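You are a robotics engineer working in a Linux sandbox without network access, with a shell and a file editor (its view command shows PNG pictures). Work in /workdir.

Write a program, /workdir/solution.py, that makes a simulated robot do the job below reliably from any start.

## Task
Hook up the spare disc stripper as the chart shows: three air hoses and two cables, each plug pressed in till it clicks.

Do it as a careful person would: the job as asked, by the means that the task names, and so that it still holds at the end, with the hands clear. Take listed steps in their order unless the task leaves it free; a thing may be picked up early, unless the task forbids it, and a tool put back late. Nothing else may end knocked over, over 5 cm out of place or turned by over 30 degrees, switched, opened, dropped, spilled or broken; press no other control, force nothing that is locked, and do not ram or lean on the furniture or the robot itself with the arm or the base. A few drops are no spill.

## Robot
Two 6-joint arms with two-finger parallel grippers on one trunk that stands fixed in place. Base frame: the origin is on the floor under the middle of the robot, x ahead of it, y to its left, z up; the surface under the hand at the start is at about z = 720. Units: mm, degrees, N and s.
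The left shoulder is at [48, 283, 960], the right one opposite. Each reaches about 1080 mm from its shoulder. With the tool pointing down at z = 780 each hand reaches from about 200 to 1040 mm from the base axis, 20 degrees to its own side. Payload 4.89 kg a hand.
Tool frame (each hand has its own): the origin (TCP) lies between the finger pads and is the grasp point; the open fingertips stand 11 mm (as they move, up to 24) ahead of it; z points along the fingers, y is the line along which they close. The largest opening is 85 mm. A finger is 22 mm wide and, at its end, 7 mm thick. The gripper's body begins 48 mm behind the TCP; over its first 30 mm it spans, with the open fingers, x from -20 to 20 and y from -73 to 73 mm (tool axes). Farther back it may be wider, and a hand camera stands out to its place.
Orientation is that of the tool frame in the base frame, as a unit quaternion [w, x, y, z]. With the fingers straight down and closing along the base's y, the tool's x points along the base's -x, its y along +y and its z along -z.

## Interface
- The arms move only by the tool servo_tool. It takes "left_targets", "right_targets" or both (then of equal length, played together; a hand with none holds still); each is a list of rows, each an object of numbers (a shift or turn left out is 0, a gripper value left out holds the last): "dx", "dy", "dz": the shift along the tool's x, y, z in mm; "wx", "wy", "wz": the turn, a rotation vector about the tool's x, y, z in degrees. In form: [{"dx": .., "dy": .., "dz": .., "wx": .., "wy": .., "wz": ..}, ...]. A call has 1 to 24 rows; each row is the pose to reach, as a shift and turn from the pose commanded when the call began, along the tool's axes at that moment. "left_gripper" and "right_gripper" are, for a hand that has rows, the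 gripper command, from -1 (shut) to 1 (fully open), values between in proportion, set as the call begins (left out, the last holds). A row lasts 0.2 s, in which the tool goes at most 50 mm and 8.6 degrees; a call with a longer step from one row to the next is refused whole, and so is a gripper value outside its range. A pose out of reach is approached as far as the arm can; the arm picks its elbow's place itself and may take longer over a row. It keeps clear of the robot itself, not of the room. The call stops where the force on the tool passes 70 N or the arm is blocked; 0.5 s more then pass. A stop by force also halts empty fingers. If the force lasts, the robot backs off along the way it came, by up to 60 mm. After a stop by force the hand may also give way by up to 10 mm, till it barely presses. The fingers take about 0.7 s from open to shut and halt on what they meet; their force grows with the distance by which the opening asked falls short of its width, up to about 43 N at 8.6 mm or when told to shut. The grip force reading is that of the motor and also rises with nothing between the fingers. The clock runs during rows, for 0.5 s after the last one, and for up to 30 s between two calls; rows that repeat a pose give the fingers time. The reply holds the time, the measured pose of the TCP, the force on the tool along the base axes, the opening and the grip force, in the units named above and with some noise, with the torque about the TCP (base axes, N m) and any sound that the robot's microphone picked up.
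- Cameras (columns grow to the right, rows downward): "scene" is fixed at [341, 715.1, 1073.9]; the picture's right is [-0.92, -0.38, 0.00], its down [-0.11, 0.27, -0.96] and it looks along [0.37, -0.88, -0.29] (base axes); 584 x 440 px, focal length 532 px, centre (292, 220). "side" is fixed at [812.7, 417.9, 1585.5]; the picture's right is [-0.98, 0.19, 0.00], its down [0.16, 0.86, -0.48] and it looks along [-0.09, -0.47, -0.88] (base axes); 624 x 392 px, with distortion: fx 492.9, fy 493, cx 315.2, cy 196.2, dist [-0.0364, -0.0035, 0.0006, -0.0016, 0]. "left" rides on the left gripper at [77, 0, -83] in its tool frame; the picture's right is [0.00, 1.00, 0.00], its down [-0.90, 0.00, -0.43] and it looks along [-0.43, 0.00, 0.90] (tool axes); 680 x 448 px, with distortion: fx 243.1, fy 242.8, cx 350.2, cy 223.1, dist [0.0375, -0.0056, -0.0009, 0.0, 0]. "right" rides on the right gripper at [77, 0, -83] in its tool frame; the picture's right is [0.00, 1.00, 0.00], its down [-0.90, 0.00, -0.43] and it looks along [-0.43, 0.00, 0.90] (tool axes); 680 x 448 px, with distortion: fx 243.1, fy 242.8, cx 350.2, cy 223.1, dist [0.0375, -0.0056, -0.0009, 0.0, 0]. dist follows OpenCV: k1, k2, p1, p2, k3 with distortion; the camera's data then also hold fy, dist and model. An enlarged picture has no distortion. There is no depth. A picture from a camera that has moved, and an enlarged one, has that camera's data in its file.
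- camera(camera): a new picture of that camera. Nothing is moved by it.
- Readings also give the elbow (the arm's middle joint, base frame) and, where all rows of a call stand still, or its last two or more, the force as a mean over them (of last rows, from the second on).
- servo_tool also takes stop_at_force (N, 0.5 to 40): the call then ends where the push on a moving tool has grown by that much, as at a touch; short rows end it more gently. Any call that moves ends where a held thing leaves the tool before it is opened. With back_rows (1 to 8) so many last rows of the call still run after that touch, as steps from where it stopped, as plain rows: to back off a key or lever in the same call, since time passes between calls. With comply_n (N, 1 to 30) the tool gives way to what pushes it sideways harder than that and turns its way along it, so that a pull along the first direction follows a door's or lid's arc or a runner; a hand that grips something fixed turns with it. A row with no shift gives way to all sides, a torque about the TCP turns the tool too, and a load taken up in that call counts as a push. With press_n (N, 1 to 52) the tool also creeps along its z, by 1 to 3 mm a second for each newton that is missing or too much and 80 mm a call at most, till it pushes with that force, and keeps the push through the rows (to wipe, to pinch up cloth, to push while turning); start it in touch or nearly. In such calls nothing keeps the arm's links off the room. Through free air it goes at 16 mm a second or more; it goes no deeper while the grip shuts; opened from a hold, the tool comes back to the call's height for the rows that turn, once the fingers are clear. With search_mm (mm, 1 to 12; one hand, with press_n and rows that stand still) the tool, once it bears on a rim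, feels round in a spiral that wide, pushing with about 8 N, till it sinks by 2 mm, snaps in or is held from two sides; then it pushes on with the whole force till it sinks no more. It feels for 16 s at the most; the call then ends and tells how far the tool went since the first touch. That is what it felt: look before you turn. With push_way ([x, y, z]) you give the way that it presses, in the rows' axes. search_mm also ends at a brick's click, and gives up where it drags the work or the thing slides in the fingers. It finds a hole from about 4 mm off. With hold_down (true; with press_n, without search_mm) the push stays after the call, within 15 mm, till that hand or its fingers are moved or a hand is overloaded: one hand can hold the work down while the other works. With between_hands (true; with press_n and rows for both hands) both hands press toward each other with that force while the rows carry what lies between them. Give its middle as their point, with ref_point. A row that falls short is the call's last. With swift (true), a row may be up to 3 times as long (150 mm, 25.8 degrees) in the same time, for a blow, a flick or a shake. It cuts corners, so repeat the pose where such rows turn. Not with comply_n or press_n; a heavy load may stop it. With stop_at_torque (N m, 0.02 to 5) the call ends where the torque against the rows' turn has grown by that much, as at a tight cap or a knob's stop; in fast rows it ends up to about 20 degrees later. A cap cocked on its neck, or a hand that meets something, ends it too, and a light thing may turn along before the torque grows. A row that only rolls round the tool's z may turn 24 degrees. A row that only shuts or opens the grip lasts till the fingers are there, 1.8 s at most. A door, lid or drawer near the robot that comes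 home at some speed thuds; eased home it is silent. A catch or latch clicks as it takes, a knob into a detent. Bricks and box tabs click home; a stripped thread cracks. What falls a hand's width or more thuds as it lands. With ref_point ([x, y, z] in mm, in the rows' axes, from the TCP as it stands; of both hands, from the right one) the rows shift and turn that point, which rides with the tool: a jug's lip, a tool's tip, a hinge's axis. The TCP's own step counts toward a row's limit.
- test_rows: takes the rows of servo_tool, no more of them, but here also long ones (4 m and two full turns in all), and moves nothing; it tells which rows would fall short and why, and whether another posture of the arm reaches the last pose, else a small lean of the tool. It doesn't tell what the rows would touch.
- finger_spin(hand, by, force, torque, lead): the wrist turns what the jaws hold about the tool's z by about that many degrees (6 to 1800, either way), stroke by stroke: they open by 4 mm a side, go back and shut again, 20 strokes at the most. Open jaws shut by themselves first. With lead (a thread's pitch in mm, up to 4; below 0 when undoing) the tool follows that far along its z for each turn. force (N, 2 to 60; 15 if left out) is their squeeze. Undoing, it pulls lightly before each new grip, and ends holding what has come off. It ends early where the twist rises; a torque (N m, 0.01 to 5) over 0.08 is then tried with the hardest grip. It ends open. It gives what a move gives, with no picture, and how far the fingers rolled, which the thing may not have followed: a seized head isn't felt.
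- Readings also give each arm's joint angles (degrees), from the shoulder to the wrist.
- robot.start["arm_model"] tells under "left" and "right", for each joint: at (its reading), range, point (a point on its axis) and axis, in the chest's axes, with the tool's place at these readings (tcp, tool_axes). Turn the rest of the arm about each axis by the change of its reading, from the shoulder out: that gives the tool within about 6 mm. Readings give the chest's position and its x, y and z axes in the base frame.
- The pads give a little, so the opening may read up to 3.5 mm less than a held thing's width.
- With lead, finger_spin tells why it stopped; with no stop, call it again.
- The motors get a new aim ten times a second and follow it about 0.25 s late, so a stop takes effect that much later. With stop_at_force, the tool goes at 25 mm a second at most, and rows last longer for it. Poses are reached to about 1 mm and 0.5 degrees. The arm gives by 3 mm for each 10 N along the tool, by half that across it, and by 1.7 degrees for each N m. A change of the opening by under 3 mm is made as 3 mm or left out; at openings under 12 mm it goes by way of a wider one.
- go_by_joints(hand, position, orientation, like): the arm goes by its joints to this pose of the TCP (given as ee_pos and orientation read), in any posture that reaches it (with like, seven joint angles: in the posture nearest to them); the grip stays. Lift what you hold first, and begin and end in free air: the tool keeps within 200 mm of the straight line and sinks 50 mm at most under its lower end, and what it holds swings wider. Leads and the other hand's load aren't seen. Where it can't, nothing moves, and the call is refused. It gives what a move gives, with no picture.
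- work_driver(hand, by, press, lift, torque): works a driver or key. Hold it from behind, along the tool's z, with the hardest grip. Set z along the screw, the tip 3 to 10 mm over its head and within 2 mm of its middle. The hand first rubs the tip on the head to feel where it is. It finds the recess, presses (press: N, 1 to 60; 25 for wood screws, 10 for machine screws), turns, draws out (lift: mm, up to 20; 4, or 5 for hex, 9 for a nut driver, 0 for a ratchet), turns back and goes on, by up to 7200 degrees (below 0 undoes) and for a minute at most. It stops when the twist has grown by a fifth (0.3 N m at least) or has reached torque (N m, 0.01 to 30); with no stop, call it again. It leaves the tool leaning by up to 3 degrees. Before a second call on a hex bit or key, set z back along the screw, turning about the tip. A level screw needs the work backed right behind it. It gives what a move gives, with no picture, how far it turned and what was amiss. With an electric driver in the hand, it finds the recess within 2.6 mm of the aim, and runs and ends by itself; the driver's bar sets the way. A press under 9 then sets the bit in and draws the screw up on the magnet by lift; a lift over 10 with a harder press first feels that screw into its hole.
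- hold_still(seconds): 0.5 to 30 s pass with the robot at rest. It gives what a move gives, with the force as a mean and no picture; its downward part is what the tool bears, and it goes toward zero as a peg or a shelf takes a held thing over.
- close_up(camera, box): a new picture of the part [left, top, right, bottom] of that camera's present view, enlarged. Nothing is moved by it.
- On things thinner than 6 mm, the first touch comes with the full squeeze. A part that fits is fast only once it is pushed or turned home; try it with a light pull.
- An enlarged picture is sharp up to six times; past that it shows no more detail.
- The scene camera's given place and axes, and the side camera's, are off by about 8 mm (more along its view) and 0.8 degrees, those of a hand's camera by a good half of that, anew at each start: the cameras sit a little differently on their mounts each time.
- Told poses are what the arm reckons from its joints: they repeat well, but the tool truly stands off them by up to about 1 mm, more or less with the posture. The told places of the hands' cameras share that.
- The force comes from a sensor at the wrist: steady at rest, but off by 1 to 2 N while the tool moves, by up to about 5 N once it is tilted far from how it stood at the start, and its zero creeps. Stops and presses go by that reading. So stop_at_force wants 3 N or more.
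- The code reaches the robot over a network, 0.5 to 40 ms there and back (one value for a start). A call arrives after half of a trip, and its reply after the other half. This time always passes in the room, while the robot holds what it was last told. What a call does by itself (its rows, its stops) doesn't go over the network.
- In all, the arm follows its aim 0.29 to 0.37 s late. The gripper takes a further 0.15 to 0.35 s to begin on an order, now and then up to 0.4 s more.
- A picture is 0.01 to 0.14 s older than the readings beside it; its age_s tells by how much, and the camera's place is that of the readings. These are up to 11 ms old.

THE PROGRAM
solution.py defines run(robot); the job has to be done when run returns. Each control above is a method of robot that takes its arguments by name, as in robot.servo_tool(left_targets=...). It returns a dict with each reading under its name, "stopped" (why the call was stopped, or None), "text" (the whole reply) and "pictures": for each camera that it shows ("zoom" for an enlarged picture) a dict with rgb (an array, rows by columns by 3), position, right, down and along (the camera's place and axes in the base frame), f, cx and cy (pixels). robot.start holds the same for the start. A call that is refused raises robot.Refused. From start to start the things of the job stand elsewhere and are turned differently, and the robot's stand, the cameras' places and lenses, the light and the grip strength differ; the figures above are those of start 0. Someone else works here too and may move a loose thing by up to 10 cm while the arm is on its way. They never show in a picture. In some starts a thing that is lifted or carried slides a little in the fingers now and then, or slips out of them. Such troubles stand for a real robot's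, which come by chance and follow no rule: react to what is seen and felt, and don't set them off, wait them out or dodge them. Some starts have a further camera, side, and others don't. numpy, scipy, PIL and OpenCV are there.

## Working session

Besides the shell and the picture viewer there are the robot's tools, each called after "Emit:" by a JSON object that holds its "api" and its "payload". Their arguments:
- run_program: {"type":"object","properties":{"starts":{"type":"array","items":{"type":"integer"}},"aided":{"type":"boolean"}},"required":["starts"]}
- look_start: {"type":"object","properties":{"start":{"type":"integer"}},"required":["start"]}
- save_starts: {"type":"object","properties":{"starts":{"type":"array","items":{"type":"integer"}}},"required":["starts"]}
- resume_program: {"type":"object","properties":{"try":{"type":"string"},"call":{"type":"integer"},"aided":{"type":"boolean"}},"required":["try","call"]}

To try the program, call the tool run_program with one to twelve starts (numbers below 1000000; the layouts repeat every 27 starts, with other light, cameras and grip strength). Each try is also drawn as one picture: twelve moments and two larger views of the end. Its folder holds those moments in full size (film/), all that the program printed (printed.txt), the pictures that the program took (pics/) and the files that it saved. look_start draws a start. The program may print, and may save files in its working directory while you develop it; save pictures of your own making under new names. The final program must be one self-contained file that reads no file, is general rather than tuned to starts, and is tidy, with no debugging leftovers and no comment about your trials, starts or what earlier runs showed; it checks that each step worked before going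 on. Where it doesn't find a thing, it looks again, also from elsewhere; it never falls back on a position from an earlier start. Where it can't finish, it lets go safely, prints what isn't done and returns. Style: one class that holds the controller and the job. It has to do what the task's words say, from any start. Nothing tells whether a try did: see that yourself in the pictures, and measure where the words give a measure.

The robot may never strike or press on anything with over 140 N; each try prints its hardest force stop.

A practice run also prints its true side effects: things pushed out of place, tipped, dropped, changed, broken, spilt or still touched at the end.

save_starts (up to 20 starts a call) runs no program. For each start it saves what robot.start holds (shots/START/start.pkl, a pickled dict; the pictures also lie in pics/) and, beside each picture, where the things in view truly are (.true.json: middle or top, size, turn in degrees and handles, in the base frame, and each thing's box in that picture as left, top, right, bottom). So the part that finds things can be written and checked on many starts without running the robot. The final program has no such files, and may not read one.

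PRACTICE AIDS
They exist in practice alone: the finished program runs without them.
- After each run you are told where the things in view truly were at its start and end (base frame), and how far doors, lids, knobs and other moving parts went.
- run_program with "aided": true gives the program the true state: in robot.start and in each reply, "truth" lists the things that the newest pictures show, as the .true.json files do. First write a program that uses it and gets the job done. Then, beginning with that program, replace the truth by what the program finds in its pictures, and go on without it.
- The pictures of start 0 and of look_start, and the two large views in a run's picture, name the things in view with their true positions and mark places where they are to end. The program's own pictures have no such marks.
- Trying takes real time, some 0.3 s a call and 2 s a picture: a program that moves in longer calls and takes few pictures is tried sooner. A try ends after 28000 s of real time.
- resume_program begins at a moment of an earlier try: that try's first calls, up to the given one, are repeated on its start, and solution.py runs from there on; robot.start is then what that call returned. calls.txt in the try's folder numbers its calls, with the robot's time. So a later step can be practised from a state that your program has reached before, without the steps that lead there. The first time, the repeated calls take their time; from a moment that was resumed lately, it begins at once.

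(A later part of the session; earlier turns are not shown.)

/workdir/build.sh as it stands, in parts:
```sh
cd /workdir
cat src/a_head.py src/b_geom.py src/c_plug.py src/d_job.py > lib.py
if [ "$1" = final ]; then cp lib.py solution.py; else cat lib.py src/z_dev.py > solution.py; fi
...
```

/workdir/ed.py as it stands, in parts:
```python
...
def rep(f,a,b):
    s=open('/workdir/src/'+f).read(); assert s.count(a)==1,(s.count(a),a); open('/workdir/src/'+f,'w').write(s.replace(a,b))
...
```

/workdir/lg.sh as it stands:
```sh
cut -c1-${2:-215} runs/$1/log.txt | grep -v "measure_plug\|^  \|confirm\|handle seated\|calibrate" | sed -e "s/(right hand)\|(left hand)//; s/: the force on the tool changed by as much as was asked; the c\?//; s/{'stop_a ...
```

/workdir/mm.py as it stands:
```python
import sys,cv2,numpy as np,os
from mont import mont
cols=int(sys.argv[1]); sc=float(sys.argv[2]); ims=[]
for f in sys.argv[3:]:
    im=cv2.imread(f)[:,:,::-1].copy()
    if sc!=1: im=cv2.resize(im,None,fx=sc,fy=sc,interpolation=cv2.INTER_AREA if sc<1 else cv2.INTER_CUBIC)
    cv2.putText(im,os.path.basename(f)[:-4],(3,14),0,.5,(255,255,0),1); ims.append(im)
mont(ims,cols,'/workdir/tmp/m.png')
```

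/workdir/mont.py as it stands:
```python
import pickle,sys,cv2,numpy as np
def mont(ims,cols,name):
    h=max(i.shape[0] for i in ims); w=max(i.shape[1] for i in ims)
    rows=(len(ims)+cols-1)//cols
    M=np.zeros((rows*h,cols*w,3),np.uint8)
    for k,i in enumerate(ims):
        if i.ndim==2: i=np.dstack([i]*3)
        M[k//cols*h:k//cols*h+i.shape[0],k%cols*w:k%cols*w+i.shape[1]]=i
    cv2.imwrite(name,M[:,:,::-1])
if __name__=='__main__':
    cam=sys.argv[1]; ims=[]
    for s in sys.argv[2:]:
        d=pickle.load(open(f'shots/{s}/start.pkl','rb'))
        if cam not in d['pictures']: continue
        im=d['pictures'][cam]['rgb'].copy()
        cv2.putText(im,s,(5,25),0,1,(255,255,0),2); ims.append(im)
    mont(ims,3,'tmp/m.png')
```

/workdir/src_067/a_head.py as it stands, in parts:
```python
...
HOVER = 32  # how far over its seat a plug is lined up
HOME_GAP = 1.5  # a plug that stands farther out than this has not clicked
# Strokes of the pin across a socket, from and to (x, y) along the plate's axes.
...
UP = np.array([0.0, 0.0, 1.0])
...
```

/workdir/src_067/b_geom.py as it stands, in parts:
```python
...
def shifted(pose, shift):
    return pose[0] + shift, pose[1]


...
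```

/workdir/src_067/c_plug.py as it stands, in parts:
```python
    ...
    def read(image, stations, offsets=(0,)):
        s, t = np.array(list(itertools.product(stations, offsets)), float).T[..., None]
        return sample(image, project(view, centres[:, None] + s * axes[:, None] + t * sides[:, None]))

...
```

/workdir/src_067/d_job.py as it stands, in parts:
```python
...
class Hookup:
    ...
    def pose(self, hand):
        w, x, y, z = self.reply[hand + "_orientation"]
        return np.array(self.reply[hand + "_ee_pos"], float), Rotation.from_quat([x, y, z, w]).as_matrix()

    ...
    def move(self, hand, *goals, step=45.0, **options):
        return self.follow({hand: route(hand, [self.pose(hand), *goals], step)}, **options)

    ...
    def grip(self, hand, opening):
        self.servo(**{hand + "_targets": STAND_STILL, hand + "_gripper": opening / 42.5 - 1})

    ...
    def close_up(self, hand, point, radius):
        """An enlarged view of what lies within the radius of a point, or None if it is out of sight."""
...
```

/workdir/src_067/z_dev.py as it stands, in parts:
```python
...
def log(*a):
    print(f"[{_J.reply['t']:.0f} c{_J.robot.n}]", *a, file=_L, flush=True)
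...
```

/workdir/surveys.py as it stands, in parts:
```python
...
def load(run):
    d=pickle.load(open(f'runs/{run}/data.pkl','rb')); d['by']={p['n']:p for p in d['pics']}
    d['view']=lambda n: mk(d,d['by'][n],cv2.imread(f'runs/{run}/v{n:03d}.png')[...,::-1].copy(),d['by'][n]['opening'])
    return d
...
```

View /workdir/runs/067_start296166/film.png

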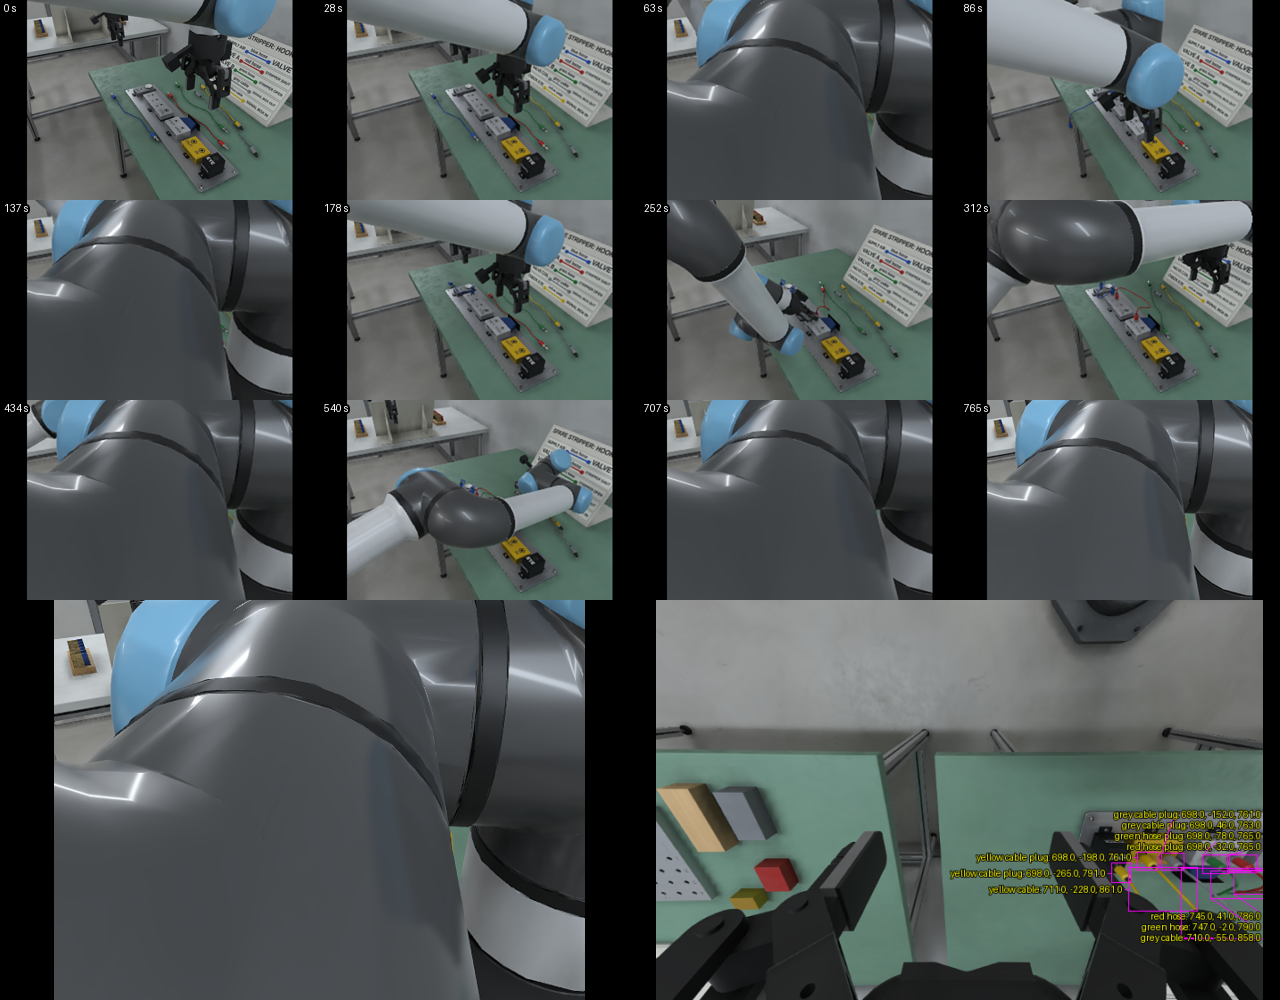

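```bash
cd /workdir && R=runs/067_start296166; python3 - <<'E'
import pickle,re
d=pickle.load(open('runs/067_start296166/data.pkl','rb'))
for p in d['pics']:
    if p['n']<40: print(p['n'],p['hand'],p['tool'][0],p['opening'],[(t['centre'],t.get('yaw')) for t in p['truth'] if t['name'].startswith('blue')])
T=open('runs/067_start296166/texts.txt').read()
for n in list(range(25,34))+list(range(414,423)):
    m=re.search(r'^%d (.*?)\n(.*?)(?=^\d+ \w+ \{)'%n,T,re.M|re.S)
    print(n,m[1][:90],*[l for l in m[2].split('\n') if re.match(r' t:|left_ee|left_wrist|heard',l)])
E
cat runs/0[2-6]*/log.txt | grep measure_standing | awk '{print $(NF-1)}' | sort -g | uniq -c | tr '\n' ';'; echo; cat runs/0[2-6]*/log.txt | grep "insert True" | sed 's/.*\[\(.*\)\].*/\1/' | awk '{print $3}' | sort -g | uniq -c | tr '\n' ';'; python3 mm.py 3 0.7 $R/v020.png $R/v027.png $R/v030.png
```

```text
17 left [857.2 169.2 950.2] 85.3 [([575.0, 120.0, 723.0], None), ([549.0, 288.0, 728.0], 8.0), ([601.0, -48.0, 728.0], -171.0)]
18 right [ 857.5 -170.4  950.5] 85.3 [([575.0, 120.0, 723.0], None), ([549.0, 288.0, 728.0], 8.0), ([601.0, -48.0, 728.0], -171.0)]
20 left [647.4 170.1 950.3] 85.3 [([575.0, 120.0, 723.0], None), ([549.0, 288.0, 728.0], 8.0), ([601.0, -48.0, 728.0], -171.0)]
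21 right [ 648.2 -170.9  949.9] 85.3 [([575.0, 120.0, 723.0], None), ([549.0, 288.0, 728.0], 8.0), ([601.0, -48.0, 728.0], -171.0)]
22 left [647.4 170.1 950.3] 85.3 [([575.0, 120.0, 723.0], None), ([549.0, 288.0, 728.0], 8.0), ([601.0, -48.0, 728.0], -171.0)]
23 right [ 648.2 -170.9  949.9] 85.3 [([575.0, 120.0, 723.0], None), ([549.0, 288.0, 728.0], 8.0), ([601.0, -48.0, 728.0], -171.0)]
24 left [647.4 170.1 950.3] 85.3 [([575.0, 120.0, 723.0], None), ([549.0, 288.0, 728.0], 8.0), ([601.0, -48.0, 728.0], -171.0)]
27 left [551.3 268.3 790.3] 21.5 [([575.0, 120.0, 723.0], None), ([549.0, 288.0, 728.0], 8.0), ([601.0, -48.0, 728.0], -171.0)]
30 left [550.5 268.  746.1] 21.5 [([575.0, 120.0, 723.0], None), ([549.0, 288.0, 728.0], 8.0), ([601.0, -48.0, 728.0], -171.0)]
34 left [550.4 267.8 790.8] 15.1 [([513.0, 278.0, 674.0], None), ([547.0, 288.0, 772.0], 10.0), ([512.0, 379.0, 544.0], -156.0)]
37 left [679.4 174.2 815.6] 15.1 [([605.0, 161.0, 769.0], None), ([698.0, 174.0, 795.0], 12.0), ([484.0, 174.0, 669.0], -142.0)]
25 servo_tool {'right_targets': (11, [168.2, -369.0, -70.8, 0.1, 0.0, 0.0])}   t: 33.0 left_ee_pos: [647.6, 169.9, 950.2] left_wrist_force: [0.4, -0.2, 0.1]
26 servo_tool {'left_targets': (18, [96.3, 97.8, 159.2, -31.9, 36.9, 76.8]), 'left_gripper':   t: 37.3 left_ee_pos: [551.3, 268.3, 790.3] left_wrist_force: [-1.0, -1.1, -0.1]
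27 close_up {'camera': 'left', 'box': [252, 219, 434, 339]} 
28 servo_tool {'left_targets': (2, [-18.7, -0.6, 18.3, 0.3, 0.1, -0.1])}   t: 38.5 left_ee_pos: [551.4, 267.8, 764.6] left_wrist_force: [-1.0, -1.2, 0.5]
29 servo_tool {'left_targets': (6, [-12.9, -0.6, 13.2, 0.1, 0.1, 0.0]), 'stop_at_force': 6}   t: 40.3 left_ee_pos: [550.5, 268.0, 746.1] left_wrist_force: [-1.4, -0.8, 0.9]
30 close_up {'camera': 'left', 'box': [224, 188, 464, 346]} 
31 servo_tool {'left_targets': (3, [0]), 'left_gripper': -0.6}   t: 42.0 left_ee_pos: [550.5, 268.0, 746.2] left_wrist_force: [-1.3, -0.6, 0.6]
32 servo_tool {'left_targets': (3, [0]), 'left_gripper': -1.0}   t: 43.6 left_ee_pos: [550.5, 268.0, 746.2] left_wrist_force: [-1.1, -0.9, 0.4]
33 servo_tool {'left_targets': (5, [31.7, 0.1, -31.9, 0.0, -0.0, 0.0])}   t: 45.2 left_ee_pos: [550.4, 267.8, 790.8] left_wrist_force: [-1.4, -1.3, -0.6]
414 servo_tool {'left_targets': (6, [11.6, 0.7, 11.0, -0.5, -0.6, 0.2])}   t: 691.0 left_ee_pos: [680.7, -265.8, 821.3] left_wrist_force: [0.7, -2.6, 0.6]
415 servo_tool {'left_targets': (7, [7.2, 0.0, 7.0, 0.0, -0.0, 0.0])}   t: 693.0 left_ee_pos: [680.2, -265.1, 813.5] left_wrist_force: [-0.3, -1.7, 4.0]
416 servo_tool {'left_targets': (6, [5.9, 0.3, 5.3, 0.0, 0.0, 0.0])}   t: 694.9 left_ee_pos: [680.1, -265.2, 809.2] left_wrist_force: [-1.1, -0.8, 8.4]
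417 servo_tool {'left_targets': (4, [3.3, 0.6, 2.6, 0.0, -0.0, 0.0])}   t: 696.3 left_ee_pos: [680.0, -265.2, 808.4] left_wrist_force: [-1.4, -1.8, 13.2]
418 servo_tool {'left_targets': (4, [3.9, 0.3, 2.9, 0.0, 0.0, 0.0])}   t: 697.7 left_ee_pos: [679.8, -265.0, 805.1] left_wrist_force: [1.3, -1.7, 15.4] heard: snap
419 servo_tool {'left_targets': (6, [-5.4, 0.2, -4.8, -0.0, -0.0, -0.0])}   t: 699.6 left_ee_pos: [680.0, -264.8, 805.3] left_wrist_force: [2.4, -5.4, 4.4]
420 servo_tool {'left_targets': (3, [0]), 'left_gripper': -0.3647058823529412}   t: 701.4 left_ee_pos: [680.0, -264.9, 805.3] left_wrist_force: [0.6, -2.5, 0.3]
421 servo_tool {'left_targets': (5, [-0.4, 0.2, -45.0, -0.0, 0.0, -0.0])}   t: 703.0 left_ee_pos: [647.8, -264.1, 833.5] left_wrist_force: [0.5, -2.1, -1.3]
422 servo_tool {'left_targets': (15, [-121.8, 432.7, -43.3, 0.1, 45.7, 0.5])}   t: 706.7 left_ee_pos: [696.5, 169.8, 949.7] left_wrist_force: [0.4, -0.3, -0.8]
      3 None;      1 -1.7;      3 -1.6;      7 -1.5;     13 -1.4;     13 -1.3;     22 -1.2;     28 -1.1;     33 -1.0;     62 -0.9;     67 -0.8;     57 -0.7;     66 -0.6;     84 -0.5;     92 -0.4;     72 -0.3;     59 -0.2;     50 -0.1;     13 -0.0;     12 0.0;     17 0.1;     12 0.2;      3 0.3;      3 0.4;      3 1.2;      2 3.8;      1 4.1;
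      1 -2.2;      1 -1.9;      5 -1.7;      1 -1.6;      8 -1.5;      7 -1.4;     10 -1.3;     17 -1.2;     18 -1.1;     40 -1.;     54 -0.9;     57 -0.8;     63 -0.7;     72 -0.6;     85 -0.5;     78 -0.4;     54 -0.3;     43 -0.2;     39 -0.1;     13 -0.;     10 0.;      9 0.1;      3 0.2;      3 0.3;      2 0.5;      2 0.6;
```

View /workdir/tmp/m.png

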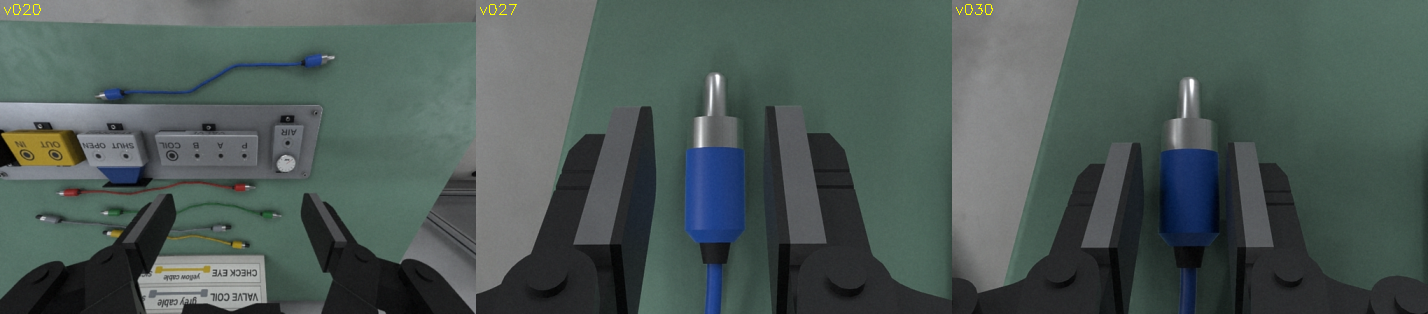

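```bash
cd /workdir && python3 - <<'E'
code='''
def show(tag):
    r=self.robot.close_up(camera="left",box=[0,0,680,448]); log(tag,[(t["centre"],t.get("yaw")) for t in r["truth"] if t["name"].startswith("blue")])
show("start")
for o in STAGES:
    self.grip(hand:="left",o); show(o)
for k in range(3):
    self.move("left",shifted(self.pose("left"),15*UP if STAGES[0] else 45*UP*(k==0)),step=12); show("up")
show("end")
'''
open('resume.cfg','w').write(repr([dict(state='067_start296166/state_18.pkl',call=30,start=296166,code='STAGES=(0,)'+code),dict(state='067_start296166/state_18.pkl',call=31,start=296166,code='STAGES=(17,0)'+code)]))
E
```

```text
(no output)
```

Emit:
{"api": "save_starts", "payload": {"starts": [296166]}}

```text
shots/296166: start.pkl, pics/000_scene.true.json, pics/000_right.true.json, pics/000_left.true.json, pics/000_side.true.json
```

Emit:
{"api": "resume_program", "payload": {"try": "067_start296166", "call": 30, "aided": true}}

```text
start 296166: the program ran to its end; ended at 46 s after 10 calls; force stops 0; side effects: sr blue a is still touched; picture: runs/069_start296166/film.png
truly, at the start (base frame, mm): blue hose middle [575.0, 120.0, 723.0]; blue hose plug middle [549.0, 288.0, 728.0], turned 8.0 degrees; blue hose plug middle [601.0, -48.0, 728.0], turned -171.0 degrees; red hose middle [790.0, -10.0, 723.0]; red hose plug middle [785.0, 175.0, 728.0], turned -178.0 degrees; red hose plug middle [796.0, -195.0, 728.0], turned 0.0 degrees; green hose middle [851.0, 56.0, 723.0]; green hose plug middle [863.0, 237.0, 728.0], turned -179.0 degrees; green hose plug middle [852.0, -127.0, 728.0], turned 180.0 degrees; grey cable middle [900.0, -75.0, 728.0]; grey cable plug middle [904.0, 120.0, 728.0], turned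 -175.0 degrees; grey cable plug middle [867.0, -267.0, 728.0], turned -19.0 degrees; yellow cable middle [940.0, 12.0, 723.0]; yellow cable plug middle [963.0, 165.0, 728.0], turned 174.0 degrees; yellow cable plug middle [916.0, -141.0, 728.0], turned -61.0 degrees
truly, at the end (base frame, mm): blue hose middle [504.0, 239.0, 658.0]; blue hose plug middle [548.0, 288.0, 773.0], turned 139.0 degrees; blue hose plug middle [486.0, 225.0, 490.0], turned -135.0 degrees; red hose middle [790.0, -10.0, 723.0]; red hose plug middle [785.0, 175.0, 728.0], turned -178.0 degrees; red hose plug middle [796.0, -195.0, 728.0], turned 0.0 degrees; green hose middle [851.0, 56.0, 723.0]; green hose plug middle [863.0, 237.0, 728.0], turned -179.0 degrees; green hose plug middle [852.0, -127.0, 728.0], turned 180.0 degrees; grey cable middle [900.0, -75.0, 728.0]; grey cable plug middle [904.0, 120.0, 728.0], turned -175.0 degrees; grey cable plug middle [867.0, -267.0, 728.0], turned -19.0 degrees; yellow cable middle [940.0, 12.0, 723.0]; yellow cable plug middle [963.0, 165.0, 728.0], turned 174.0 degrees; yellow cable plug middle [916.0, -141.0, 728.0], turned -61.0 degrees
```

Emit:
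{"api": "resume_program", "payload": {"try": "067_start296166", "call": 31, "aided": true}}

```text
start 296166: the program ran to its end; ended at 48 s after 12 calls; force stops 0; side effects: sr blue a is still touched; picture: runs/070_start296166/film.png
truly, at the start (base frame, mm): blue hose middle [575.0, 120.0, 723.0]; blue hose plug middle [549.0, 288.0, 728.0], turned 8.0 degrees; blue hose plug middle [601.0, -48.0, 728.0], turned -171.0 degrees; red hose middle [790.0, -10.0, 723.0]; red hose plug middle [785.0, 175.0, 728.0], turned -178.0 degrees; red hose plug middle [796.0, -195.0, 728.0], turned 0.0 degrees; green hose middle [851.0, 56.0, 723.0]; green hose plug middle [863.0, 237.0, 728.0], turned -179.0 degrees; green hose plug middle [852.0, -127.0, 728.0], turned 180.0 degrees; grey cable middle [900.0, -75.0, 728.0]; grey cable plug middle [904.0, 120.0, 728.0], turned -175.0 degrees; grey cable plug middle [867.0, -267.0, 728.0], turned -19.0 degrees; yellow cable middle [940.0, 12.0, 723.0]; yellow cable plug middle [963.0, 165.0, 728.0], turned 174.0 degrees; yellow cable plug middle [916.0, -141.0, 728.0], turned -61.0 degrees
truly, at the end (base frame, mm): blue hose middle [544.0, 122.0, 739.0]; blue hose plug middle [548.0, 288.0, 772.0], turned 8.0 degrees; blue hose plug middle [525.0, -46.0, 728.0], turned -176.0 degrees; red hose middle [790.0, -10.0, 723.0]; red hose plug middle [785.0, 175.0, 728.0], turned -178.0 degrees; red hose plug middle [796.0, -195.0, 728.0], turned 0.0 degrees; green hose middle [851.0, 56.0, 723.0]; green hose plug middle [863.0, 237.0, 728.0], turned -179.0 degrees; green hose plug middle [852.0, -127.0, 728.0], turned 180.0 degrees; grey cable middle [900.0, -75.0, 728.0]; grey cable plug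 middle [904.0, 120.0, 728.0], turned -175.0 degrees; grey cable plug middle [867.0, -267.0, 728.0], turned -19.0 degrees; yellow cable middle [940.0, 12.0, 723.0]; yellow cable plug middle [963.0, 165.0, 728.0], turned 174.0 degrees; yellow cable plug middle [916.0, -141.0, 728.0], turned -61.0 degrees
```

```bash
cd /workdir && for R in $(ls runs | tail -2); do echo == $R; cut -c1-170 runs/$R/log.txt; done
```

```text
== 069_start296166
[40 c31] start [([575.0, 120.0, 723.0], None), ([549.0, 288.0, 728.0], 8.0), ([601.0, -48.0, 728.0], -171.0)]
[42 c33] 0 [([574.0, 120.0, 723.0], None), ([548.0, 288.0, 728.0], 139.0), ([601.0, -48.0, 728.0], -171.0)]
[44 c35] up [([571.0, 123.0, 739.0], None), ([548.0, 288.0, 773.0], 140.0), ([603.0, -43.0, 728.0], -17.0)]
[45 c37] up [([533.0, 123.0, 739.0], None), ([548.0, 288.0, 773.0], 139.0), ([506.0, -44.0, 728.0], -138.0)]
[46 c39] up [([505.0, 246.0, 658.0], None), ([548.0, 288.0, 773.0], 139.0), ([487.0, 246.0, 490.0], -137.0)]
[46 c40] end [([504.0, 239.0, 658.0], None), ([548.0, 288.0, 773.0], 139.0), ([486.0, 225.0, 490.0], -135.0)]
[46 c40] END ['A', 'AIR', 'B', 'COIL', 'EYE', 'IN', 'OPEN', 'OUT', 'P', 'SHUT'] real 12
== 070_start296166
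[42 c32] start [([575.0, 120.0, 723.0], None), ([547.0, 288.0, 728.0], 9.0), ([599.0, -48.0, 728.0], -171.0)]
[43 c33] grip 17 reads 16.8 force 0.2 (0.0s)
[43 c34] 17 [([575.0, 120.0, 723.0], None), ([547.0, 288.0, 728.0], 9.0), ([599.0, -48.0, 728.0], -171.0)]
[45 c36] 0 [([578.0, 121.0, 723.0], None), ([548.0, 288.0, 728.0], 8.0), ([606.0, -46.0, 728.0], -175.0)]
[46 c38] up [([574.0, 120.0, 726.0], None), ([547.0, 288.0, 742.0], 8.0), ([605.0, -48.0, 728.0], -165.0)]
[47 c40] up [([574.0, 122.0, 732.0], None), ([547.0, 288.0, 757.0], 8.0), ([605.0, -46.0, 728.0], -166.0)]
[48 c42] up [([546.0, 122.0, 738.0], None), ([548.0, 288.0, 772.0], 8.0), ([536.0, -47.0, 728.0], -170.0)]
[48 c43] end [([544.0, 122.0, 739.0], None), ([548.0, 288.0, 772.0], 8.0), ([525.0, -46.0, 728.0], -176.0)]
[48 c43] END ['A', 'AIR', 'B', 'COIL', 'EYE', 'IN', 'OPEN', 'OUT', 'P', 'SHUT'] real 12
```

```bash
cd /workdir && python3 - <<'E'
from ed import *
rep('a_head.py','HOME_GAP = 1.5  # a plug that stands farther out than this has not clicked','HOME_GAP = 0.8  # a plug that stands farther out than this is not quite home')
E
sh build.sh; ls runs/067_start296166/state_4*; cat > resume.cfg <<'E'
[dict(state='067_start296166/state_449.pkl',call=449,start=296166)]
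E
```

```text
1484 lines
runs/067_start296166/state_422.pkl
runs/067_start296166/state_449.pkl
runs/067_start296166/state_46.pkl
```

Emit:
{"api": "resume_program", "payload": {"try": "067_start296166", "call": 449, "aided": true}}

```text
start 296166: the program ran to its end; ended at 821 s after 59 calls; force stops 0; side effects: none; picture: runs/071_start296166/film.png
truly, at the start (base frame, mm): blue hose middle [575.0, 120.0, 723.0]; blue hose plug middle [549.0, 288.0, 728.0], turned 8.0 degrees; blue hose plug middle [601.0, -48.0, 728.0], turned -171.0 degrees; red hose middle [790.0, -10.0, 723.0]; red hose plug middle [785.0, 175.0, 728.0], turned -178.0 degrees; red hose plug middle [796.0, -195.0, 728.0], turned 0.0 degrees; green hose middle [851.0, 56.0, 723.0]; green hose plug middle [863.0, 237.0, 728.0], turned -179.0 degrees; green hose plug middle [852.0, -127.0, 728.0], turned 180.0 degrees; grey cable middle [900.0, -75.0, 728.0]; grey cable plug middle [904.0, 120.0, 728.0], turned -175.0 degrees; grey cable plug middle [867.0, -267.0, 728.0], turned -19.0 degrees; yellow cable middle [940.0, 12.0, 723.0]; yellow cable plug middle [963.0, 165.0, 728.0], turned 174.0 degrees; yellow cable plug middle [916.0, -141.0, 728.0], turned -61.0 degrees
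truly, at the end (base frame, mm): blue hose middle [672.0, 204.0, 779.0]; blue hose plug middle [698.0, 174.0, 763.0], turned 13.0 degrees; blue hose plug middle [676.0, 250.0, 757.0], turned 165.0 degrees; red hose middle [745.0, 41.0, 786.0]; red hose plug middle [698.0, 132.0, 763.0], turned -17.0 degrees; red hose plug middle [698.0, -32.0, 765.0], turned 178.0 degrees; green hose middle [747.0, -2.0, 790.0]; green hose plug middle [698.0, 90.0, 763.0], turned -15.0 degrees; green hose plug middle [698.0, -78.0, 765.0], turned 170.0 degrees; grey cable middle [710.0, -55.0, 858.0]; grey cable plug middle [698.0, 46.0, 763.0], turned -109.0 degrees; grey cable plug middle [698.0, -152.0, 761.0], turned -104.0 degrees; yellow cable middle [710.0, -229.0, 861.0]; yellow cable plug middle [698.0, -198.0, 761.0], turned -92.0 degrees; yellow cable plug middle [698.0, -265.0, 790.0], turned -177.0 degrees
All ten plugs are home.
```

```bash
cd /workdir && sh lg.sh $(ls runs | tail -1) 130 | grep -v "standing \(red\|blue\|green\|grey\)"
```

```text
[752 c449] reseat ({},) 
[756 c455] measure_standing yellow [ 698.1 -265.7 781.1] 1.2 
[756 c456] measure_standing yellow [ 698. -198.7 752.1] -0.5 
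[762 c463] measure_standing yellow [ 698.1 -265.7 781.1] 0.7 
[768 c466] measure_standing yellow [ 698.1 -265.7 781.1] 1.3 
[770 c467] inspect {'EYE': np.float64(1.2259794052959752)} ['A' 'AIR' 'B' 'COIL' 'EYE' 'IN' 'OPEN' 'OUT' 'P' 'SHUT'] (1.3
[781 c472] servo right {} [681.3 -265.8 843.1] [0.4 0.2 1.3] open 15.7 None ['heard: pop']
[783 c472] unplug ('EYE' np.float64(1.2259794052959752)) True 
[783 c473] look_in_hand [ 2.6 -0.2 25.4] lean 46.1 open 15.7 base [ 697.4 -265.9 823.3] tilt 1.1 TRUE [([698 -198 761] -
[791 c478] servo right {} [680.7 -265.3 809] [0.8 0 15] open 15.7 None ['heard: snap']
[794 c479] insert True off [-0.6 0.1 -0.5] 
[800 c482] reseat ({'EYE': np.float64(1.2259794052959752)},) 
[805 c488] measure_standing yellow [ 698.1 -265.7 781.1] -0.1 
[805 c489] measure_standing yellow [ 698. -198.7 752.1] -0.6 
[809 c494] inspect {} ['A' 'AIR' 'B' 'COIL' 'EYE' 'IN' 'OPEN' 'OUT' 'P' 'SHUT'] 
[809 c494] reseat ({},) 
[812 c500] measure_standing yellow [ 698.1 -265.7 781.1] 0 
[812 c501] measure_standing yellow [ 698. -198.7 752.1] -0.3 
[815 c506] inspect {} ['A' 'AIR' 'B' 'COIL' 'EYE' 'IN' 'OPEN' 'OUT' 'P' 'SHUT'] 
[821 c508] END [] real 59
```

```bash
cd /workdir && cat build.sh chk.py && sh build.sh final && sed -n 90,420p solution.py
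```

```text
cd /workdir
cat src/a_head.py src/b_geom.py src/c_plug.py src/d_job.py > lib.py
if [ "$1" = final ]; then cp lib.py solution.py; else cat lib.py src/z_dev.py > solution.py; fi
python3 -c "import solution"
python3 chk.py
import dis,builtins,re,lib
src=open('lib.py').read()
def walk(c):
    for i in dis.get_instructions(c):
        if i.opname=='LOAD_GLOBAL' and not hasattr(lib,i.argval) and not hasattr(builtins,i.argval): print('UNDEFINED',i.argval,'in',c.co_name)
    for k in c.co_consts:
        if hasattr(k,'co_code'): walk(k)
walk(compile(src,'lib','exec'))
for a in set(re.findall(r'self\.(\w+)',src)):
    if not hasattr(lib.Hookup,a) and not re.search(r'self\.%s\b[^\n(]* = '%a,src): print('NO ATTR',a)
for n in set(re.findall(r'def (\w+)',src))|set(re.findall(r'\b([A-Z_]{4,})\b',src)):
    if len(re.findall(r'\b%s\b'%n,src))<2 and n not in('__init__','INTER_LINEAR','MORPH_CLOSE'): print('UNUSED',n)
for i,l in enumerate(src.split('\n')):
    if len(l)>120: print('LONG',i+1,end=' ')
print(len(src.split('\n')),'lines')
1484 lines


# ---------------------------------------------------------------- geometry

def unit(v):
    v = np.asarray(v, float)
    return v / np.maximum(np.linalg.norm(v, axis=-1, keepdims=True), 1e-9)


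def turn(vector):
    return Rotation.from_rotvec(vector, degrees=True).as_matrix()


def turn_vector(matrix):
    return Rotation.from_matrix(matrix).as_rotvec(degrees=True)


def heading(degrees):
    angle = np.radians(degrees)
    return np.stack([np.cos(angle), np.sin(angle), np.zeros_like(angle)], -1)


def angle_between(a, b):
    return float(np.degrees(np.arccos(np.clip(unit(a) @ unit(b), -1, 1))))


def near(point, places, distance):
    return any(np.linalg.norm(point - place) < distance for place in places)


def shifted(pose, shift):
    return pose[0] + shift, pose[1]


def posture(hand, position, axes):
    """The six joint angles for a tool pose, the corners of the arm and whether it reaches that far."""
    mirror = np.array([1.0, SIDE[hand], 1.0])
    tool_x, tool_z = axes[:, 0] * mirror, axes[:, 2] * mirror
    wrist = position * mirror - 242 * tool_z - ARM_BASE
    radial = np.sqrt(max(wrist[0] ** 2 + wrist[1] ** 2 - 134 ** 2, 1.0))
    azimuth = np.arctan2(wrist[1], wrist[0]) + np.arctan2(134, radial)
    ahead = np.array([np.cos(azimuth), np.sin(azimuth), 0])
    across = np.array([-ahead[1], ahead[0], 0])
    rise = np.arctan2(tool_z @ ahead, -tool_z[2])
    link = np.cos(rise) * ahead + np.sin(rise) * UP
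    out, up = radial - 100 * np.cos(rise), wrist[2] - 100 * np.sin(rise)
    bend = (out ** 2 + up ** 2 - 425 ** 2 - 392 ** 2) / (2 * 425 * 392)
    elbow = np.arccos(np.clip(bend, -1, 1))
    shoulder = np.arctan2(out, up) - np.arctan2(392 * np.sin(elbow), 425 + 392 * bend)
    roll = np.arctan2(np.linalg.det([link, tool_x, tool_z]), -link @ tool_x)
    joints = np.degrees([-azimuth, shoulder, elbow, shoulder + elbow + rise,
                         np.arccos(-tool_z @ across), roll])
    reaches = np.all(joints > (-90, -60, 14, -60, 20, -170)) and np.all(joints < (90, 108, 155, 265, 160, 170))
    knee = 425 * (np.sin(shoulder) * ahead + np.cos(shoulder) * UP)
    corner = wrist - 100 * link
    corners = [knee, corner + 127 * across, corner + 165 * across, corner, corner - 25 * link,
               wrist, wrist - 25 * tool_z, wrist + 110 * tool_z]
    return Record(joints=joints, roll=joints[5], reaches=reaches, corners=(corners + ARM_BASE) * mirror)


def yaw_and_lean(hand, position, axes):
    """A tool pose as a yaw that follows the wrist joint and a lean in the yawed frame."""
    tool_z = axes[:, 2]
    lean = unit(np.cross(-UP, tool_z)) * angle_between(-UP, tool_z)
    flat = turn(-lean) @ axes @ FINGERS_DOWN
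    yaw = np.degrees(np.arctan2(flat[1, 0], flat[0, 0]))
    arm = posture(hand, position, axes)
    middle = SIDE[hand] * (arm.roll - arm.joints[0])
    return (yaw - middle + 180) % 360 - 180 + middle, flat.T @ lean


def tool_axes(yaw=0.0, lean=(0, 0, 0)):
    return turn([0, 0, yaw]) @ turn(lean) @ FINGERS_DOWN


def toward_shoulder(hand, position):
    return unit((ARM_BASE * [1, SIDE[hand], 1] - position) * [1, 1, 0])


def within_reach(hand, pose):
    """A pose that is only passed through, drawn in as far as the arm needs."""
    options = (shifted(pose, gap * toward_shoulder(hand, pose[0])) for gap in range(0, 250, 15))
    return next((option for option in options if posture(hand, *option).reaches), pose)


def smooth_path(hand, start, goal, step):
    """Poses along a line that eases in and out, keeps the wrist in range and bows inward to stay within reach."""
    (yaw0, lean0), (yaw1, lean1) = yaw_and_lean(hand, *start), yaw_and_lean(hand, *goal)
    inward = toward_shoulder(hand, (start[0] + goal[0]) / 2)
    count = int(max(1, np.linalg.norm(goal[0] - start[0]) / step, abs(yaw1 - yaw0) / 12))
    for bow in range(0, 200, 20):
        while True:
            poses = [(start[0] + s * (goal[0] - start[0]) + bow * np.sin(np.pi * s) * inward,
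                      tool_axes(yaw0 + s * (yaw1 - yaw0), lean0 + s * (lean1 - lean0)))
                     for s in np.cumsum([0.5] + [1.0] * (count - 1) + [0.5]) / count]
            if all(np.linalg.norm(b[0] - a[0]) <= step and np.linalg.norm(turn_vector(a[1].T @ b[1])) < 8
                   for a, b in zip([start] + poses, poses)):
                break
            count += 1
        reached = [posture(hand, *pose).reaches for pose in poses]
        if all(reached[1:]) or not reached[-1]:
            break
    return poses


def route(hand, corners, step=45.0):
    corners = [corners[0], *(within_reach(hand, corner) for corner in corners[1:-1]), corners[-1]]
    return [pose for leg in zip(corners, corners[1:]) for pose in smooth_path(hand, *leg, step)]


def overhead(pose):
    """The pose high over a low one; far out it is lower and drawn in, to stay within reach."""
    position, axes = pose
    far = np.clip((position[0] - 800) / 80, 0, 1)
    return np.array([position[0] - 25 * far, position[1], max(position[2], BENCH_Z + 215 - 65 * far)]), axes


# ---------------------------------------------------------------- cameras

def make_view(picture, mount):
    """A picture with its camera, corrected by the mount's error (shift and turn in camera axes)."""
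    axes = Rotation.from_matrix(np.array([picture[k] for k in ("right", "down", "along")]).T).as_matrix()
    return Record(rgb=picture["rgb"], origin=np.array(picture["position"]) + axes @ mount[:3],
                  axes=axes @ turn(mount[3:]), focal=np.array([picture["f"], picture.get("fy", picture["f"])]),
                  centre=np.array([picture["cx"], picture["cy"]]) - 0.5, lens=picture.get("dist"))


def project(view, points):
    """Pixels (column, row) of points; those behind the camera land far outside the picture."""
    local = (np.asarray(points) - view.origin) @ view.axes
    depth = np.maximum(local[..., 2], 1e-2)
    x, y = local[..., 0] / depth, local[..., 1] / depth
    if view.lens is not None:
        k1, k2, p1, p2, k3 = view.lens
        x, y = np.clip(x, -3, 3), np.clip(y, -3, 3)
        r = np.minimum(x * x + y * y, 4)
        gain = 1 + r * (k1 + r * (k2 + r * k3))
        x, y = (x * gain + 2 * p1 * x * y + p2 * (r + 2 * x * x),
                y * gain + p1 * (r + 2 * y * y) + 2 * p2 * x * y)
    return np.stack([x, y], -1) * view.focal + view.centre


def sample(image, pixels):
    """The image's values at pixels of any array shape; zero outside it."""
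    flat = np.clip(pixels, -9, 9999).astype(np.float32).reshape(-1, 2)
    padded = np.zeros((-(-len(flat) // 256) * 256, 2), np.float32)
    padded[:len(flat)] = flat
    values = cv2.remap(image, padded.reshape(-1, 256, 2), None, cv2.INTER_LINEAR)
    return values.reshape((-1,) + image.shape[2:])[:len(flat)].reshape(pixels.shape[:-1] + image.shape[2:])


def level_grid(centre, half_x, half_y, pitch):
    xs, ys = (np.arange(-half, half + pitch / 2, pitch) for half in (half_x, half_y))
    return np.asarray(centre, float) + np.stack(np.meshgrid(xs, ys, [0.0], indexing="ij"), -1)[:, :, 0]


# ---------------------------------------------------------------- finding the plate

def roundness(view, grid):
    """For each point of a level grid, how much of the picture round it a socket's rings explain."""
    pitch = abs(grid[0, 1, 1] - grid[0, 0, 1])
    grey = sample(view.rgb[..., 1].astype(np.float32), project(view, grid)).astype(float)
    reach = np.arange(-int(12.5 / pitch), int(12.5 / pitch) + 1) * pitch
    radius = np.hypot(*np.meshgrid(reach, reach))
    discs = [np.zeros_like(radius)] + [np.clip((edge - radius) / pitch + 0.5, 0, 1)
                                       for edge in (2.6, 3.6, 4.6, 5.8, 7.7, 10.0, 11.5)]
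    whole = discs[-1] / discs[-1].sum()
    mean = cv2.filter2D(grey, -1, whole)
    variance = np.maximum(cv2.filter2D(grey ** 2, -1, whole) - mean ** 2, 0)
    explained = 0
    for inner, outer in zip(discs, discs[1:]):
        ring = outer - inner
        explained += ring.sum() / discs[-1].sum() * (cv2.filter2D(grey, -1, ring / ring.sum()) - mean) ** 2
    return explained / (variance + 4)


def find_plate(view):
    """The plate's pose (x, y, z, yaw) from the pattern of sockets in one picture, or None."""
    below = view.origin + view.axes[:, 2] * (view.origin[2] - BENCH_Z)
    grid = level_grid([below[0], below[1], BENCH_Z + 34], 300, 640, 1.0)
    response = roundness(view, grid)
    peaks = (response == ndimage.maximum_filter(response, 15)) & (response > 0.35)
    order = np.argsort(-response[peaks])[:30]
    spots, weights = (grid[peaks] @ [1, 1j, 0])[order], response[peaks][order]
    model = np.array([x + 1j * y for x, y, top in SOCKETS.values() if top < 40])
    best, pose = 3.0, None
    for a, b in itertools.permutations(spots, 2):
        for m, n in itertools.combinations(model, 2):
            similarity = (b - a) / (n - m)
            if abs(n - m) < 100 or abs(abs(similarity) - 1) > 0.08 or similarity.real < 0:
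                continue
            misses = abs((a + similarity * (model - m))[:, None] - spots)
            score = (weights * np.exp(-(misses / 3.5) ** 2)).max(1).sum()
            if score > best:
                origin = a - similarity * m
                best, pose = score, np.array([origin.real, origin.imag, BENCH_Z, np.angle(similarity, deg=True)])
    return pose


def find_sockets(view, places, reach):
    """Pixels of those sockets that show within reach of their expected places, by name."""
    pitch, rim = 0.4, 32
    grids, responses = {}, {}
    for name, place in places.items():
        if sample(view.rgb, project(view, place)).any() and angle_between(view.origin - place, UP) < 58:
            grid = level_grid(place, reach + rim * pitch, reach + rim * pitch, pitch)
            grids[name], responses[name] = grid[rim:-rim, rim:-rim], roundness(view, grid)[rim:-rim, rim:-rim]
    found = {}
    for name, response in responses.items():
        row, column = np.unravel_index(response.argmax(), response.shape)
        if response.max() > 0.6 and 1 < min(row, column) and max(row, column) < len(response) - 2:
            window = np.s_[row - 2:row + 3, column - 2:column + 3]
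            weights = np.maximum(response[window] - 0.88 * response.max(), 0)
            found[name] = project(view, np.tensordot(weights, grids[name][window], 2) / weights.sum())
    return found


def plate_to_base(plate, local):
    return plate[:3] + np.asarray(local, float) @ turn([0, 0, plate[3]]).T


def adjust(plate, mounts, sightings):
    """The plate's pose and the cameras' mounts that best explain all sightings of sockets."""
    def pixel_errors(x):
        errors = []
        for hand, picture, found in sightings:
            view = make_view(picture, x[4:].reshape(2, 6)[HANDS.index(hand)])
            places = plate_to_base(x[:4], [SOCKETS[name] for name in found])
            errors.append((project(view, places) - list(found.values())).ravel())
        return np.concatenate(errors)

    def residuals(x):
        expected = np.r_[(x[2] - BENCH_Z) / 0.15, x[4:] / np.tile([5, 5, 8, 0.5, 0.5, 0.5], 2)]
        return np.r_[pixel_errors(x), 0.5 * expected]

    x = least_squares(residuals, np.r_[plate, mounts["left"], mounts["right"]], loss="soft_l1").x
    return x[:4], dict(zip(HANDS, x[4:].reshape(2, 6))), float(np.median(abs(pixel_errors(x))))


# ---------------------------------------------------------------- colours

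def ramp(value, zero, one):
    return np.clip((value - zero) / (one - zero), 0, 1)


def white_of(view, plate):
    """A camera's colour cast, from the bare steel at the plate's front."""
    strip = plate_to_base(plate, level_grid([-68, ROW_MIDDLE, 4], 8, 250, 4))
    colours = sample(view.rgb, project(view, strip)).reshape(-1, 3).astype(float)
    colours = colours[(colours.min(1) > 20) & (colours.max(1) < 240)]
    return np.median(colours / colours.mean(1, keepdims=True), 0) if len(colours) else np.ones(3)


def add_colours(view, white):
    """Give a view its brightness and, for each colour of the job, a map from 0 to 1."""
    rgb = cv2.GaussianBlur(view.rgb.astype(np.float32) / white.astype(np.float32), (0, 0), 0.6)
    view.logs = np.log(rgb + 4)
    red, blue = view.logs[..., 0] - view.logs[..., 1], view.logs[..., 2] - view.logs[..., 1]
    view.light = rgb.max(2)
    view.maps = {
        "red": ramp(red, 0.25, 0.55) * ramp(blue, -0.7, -0.4),
        "blue": ramp(blue, 0.17, 0.38),
        "yellow": ramp(blue, -0.35, -0.7) * ramp(red, -0.15, 0.0) * ramp(red, 0.6, 0.4),
        "green": ramp(red, -0.3, -0.48) * ramp(blue, -0.22, -0.36),
        "grey": ramp(np.hypot(red + 0.02, blue), 0.18, 0.09),
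        "bench": ramp(np.hypot(red + 0.23, blue + 0.16), 0.17, 0.12),
    }
    return view


def in_sight(view, points):
    return sample(view.open, project(view, points)) > 0.5


def box_corners(box):
    return np.array(list(itertools.product(box[:2], box[2:4], box[4:])), float)


def blank_out(view, field, bodies):
    """A copy of a field that is zero wherever one of these bodies, each given by its corners, shows."""
    field = field.copy()
    for corners in bodies:
        pixels = np.clip(project(view, corners), -20000, 20000)
        cv2.fillConvexPoly(field, cv2.convexHull(np.rint(pixels).astype(np.int32)), 0)
    return field


def field_beside(view, plate, boxes):
    """A view's open field, less where these local boxes show."""
    return blank_out(view, view.open, [plate_to_base(plate, box_corners((*box[:4], 0, box[4]))) for box in boxes])


def find_chart(views, plate):
    """The middle and yaw of the chart's lower edge, as a pose (x, y, z, yaw), or None."""
    along = np.linspace(-1, 1, 29) * (CHART_HALF_WIDTH - 6)
    ends = np.array([-1, 1]).repeat(3) * (CHART_HALF_WIDTH + np.tile([8, 16, 24], 2))
    card = np.outer(along, [0, 1, 0]) + 6 * CHART_SLOPE
    bench = np.r_[np.outer(along, [0, 1, 0]) - [6, 0, 0], np.outer(ends, [0, 1, 0]) + 3 * CHART_SLOPE]
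    middles = plate_to_base(plate, level_grid([290, ROW_MIDDLE, 0], 140, 400, 4)[:, ::2]).reshape(-1, 3)
    best, pose = 0.5, None
    for yaw in plate[3] + np.arange(-24, 25, 1.5):
        shares = []
        for points, colour in ((card, "grey"), (bench, "bench")):
            places = middles[:, None] + points @ turn([0, 0, yaw]).T
            pixels = [project(view, places) for view in views]
            seen = [sample(view.open, p) for view, p in zip(views, pixels)]
            match = sum(s * sample(view.maps[colour], p) for view, p, s in zip(views, pixels, seen))
            shares.append(((match + 0.05) / (sum(seen) + 0.1)).mean(1))
        score = shares[0] * shares[1]
        if score.max() > best:
            best, pose = score.max(), np.r_[middles[score.argmax()], yaw]
    return pose


# ---------------------------------------------------------------- finding plugs

def plug_likeness(view, colour, centres, axes):
    """How well one picture agrees with a plug at each of these poses, up to about 1."""
    sides = unit(np.cross(axes, centres - view.origin))

    def read(image, stations, offsets=(0,)):
        s, t = np.array(list(itertools.product(stations, offsets)), float).T[..., None]
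        return sample(image, project(view, centres[:, None] + s * axes[:, None] + t * sides[:, None]))

    own = view.maps[colour]
    body_light = read(view.light, (-16, -9, -2)).min(1, keepdims=True) + 1

    def darkness(stations, offsets=(0,)):
        return ramp(read(view.light, stations, offsets) / body_light, 0.75, 0.4).mean(1)

    body = read(own, (-19, -14, -9, -5, -1), (-5, 0, 5)).mean(1)
```

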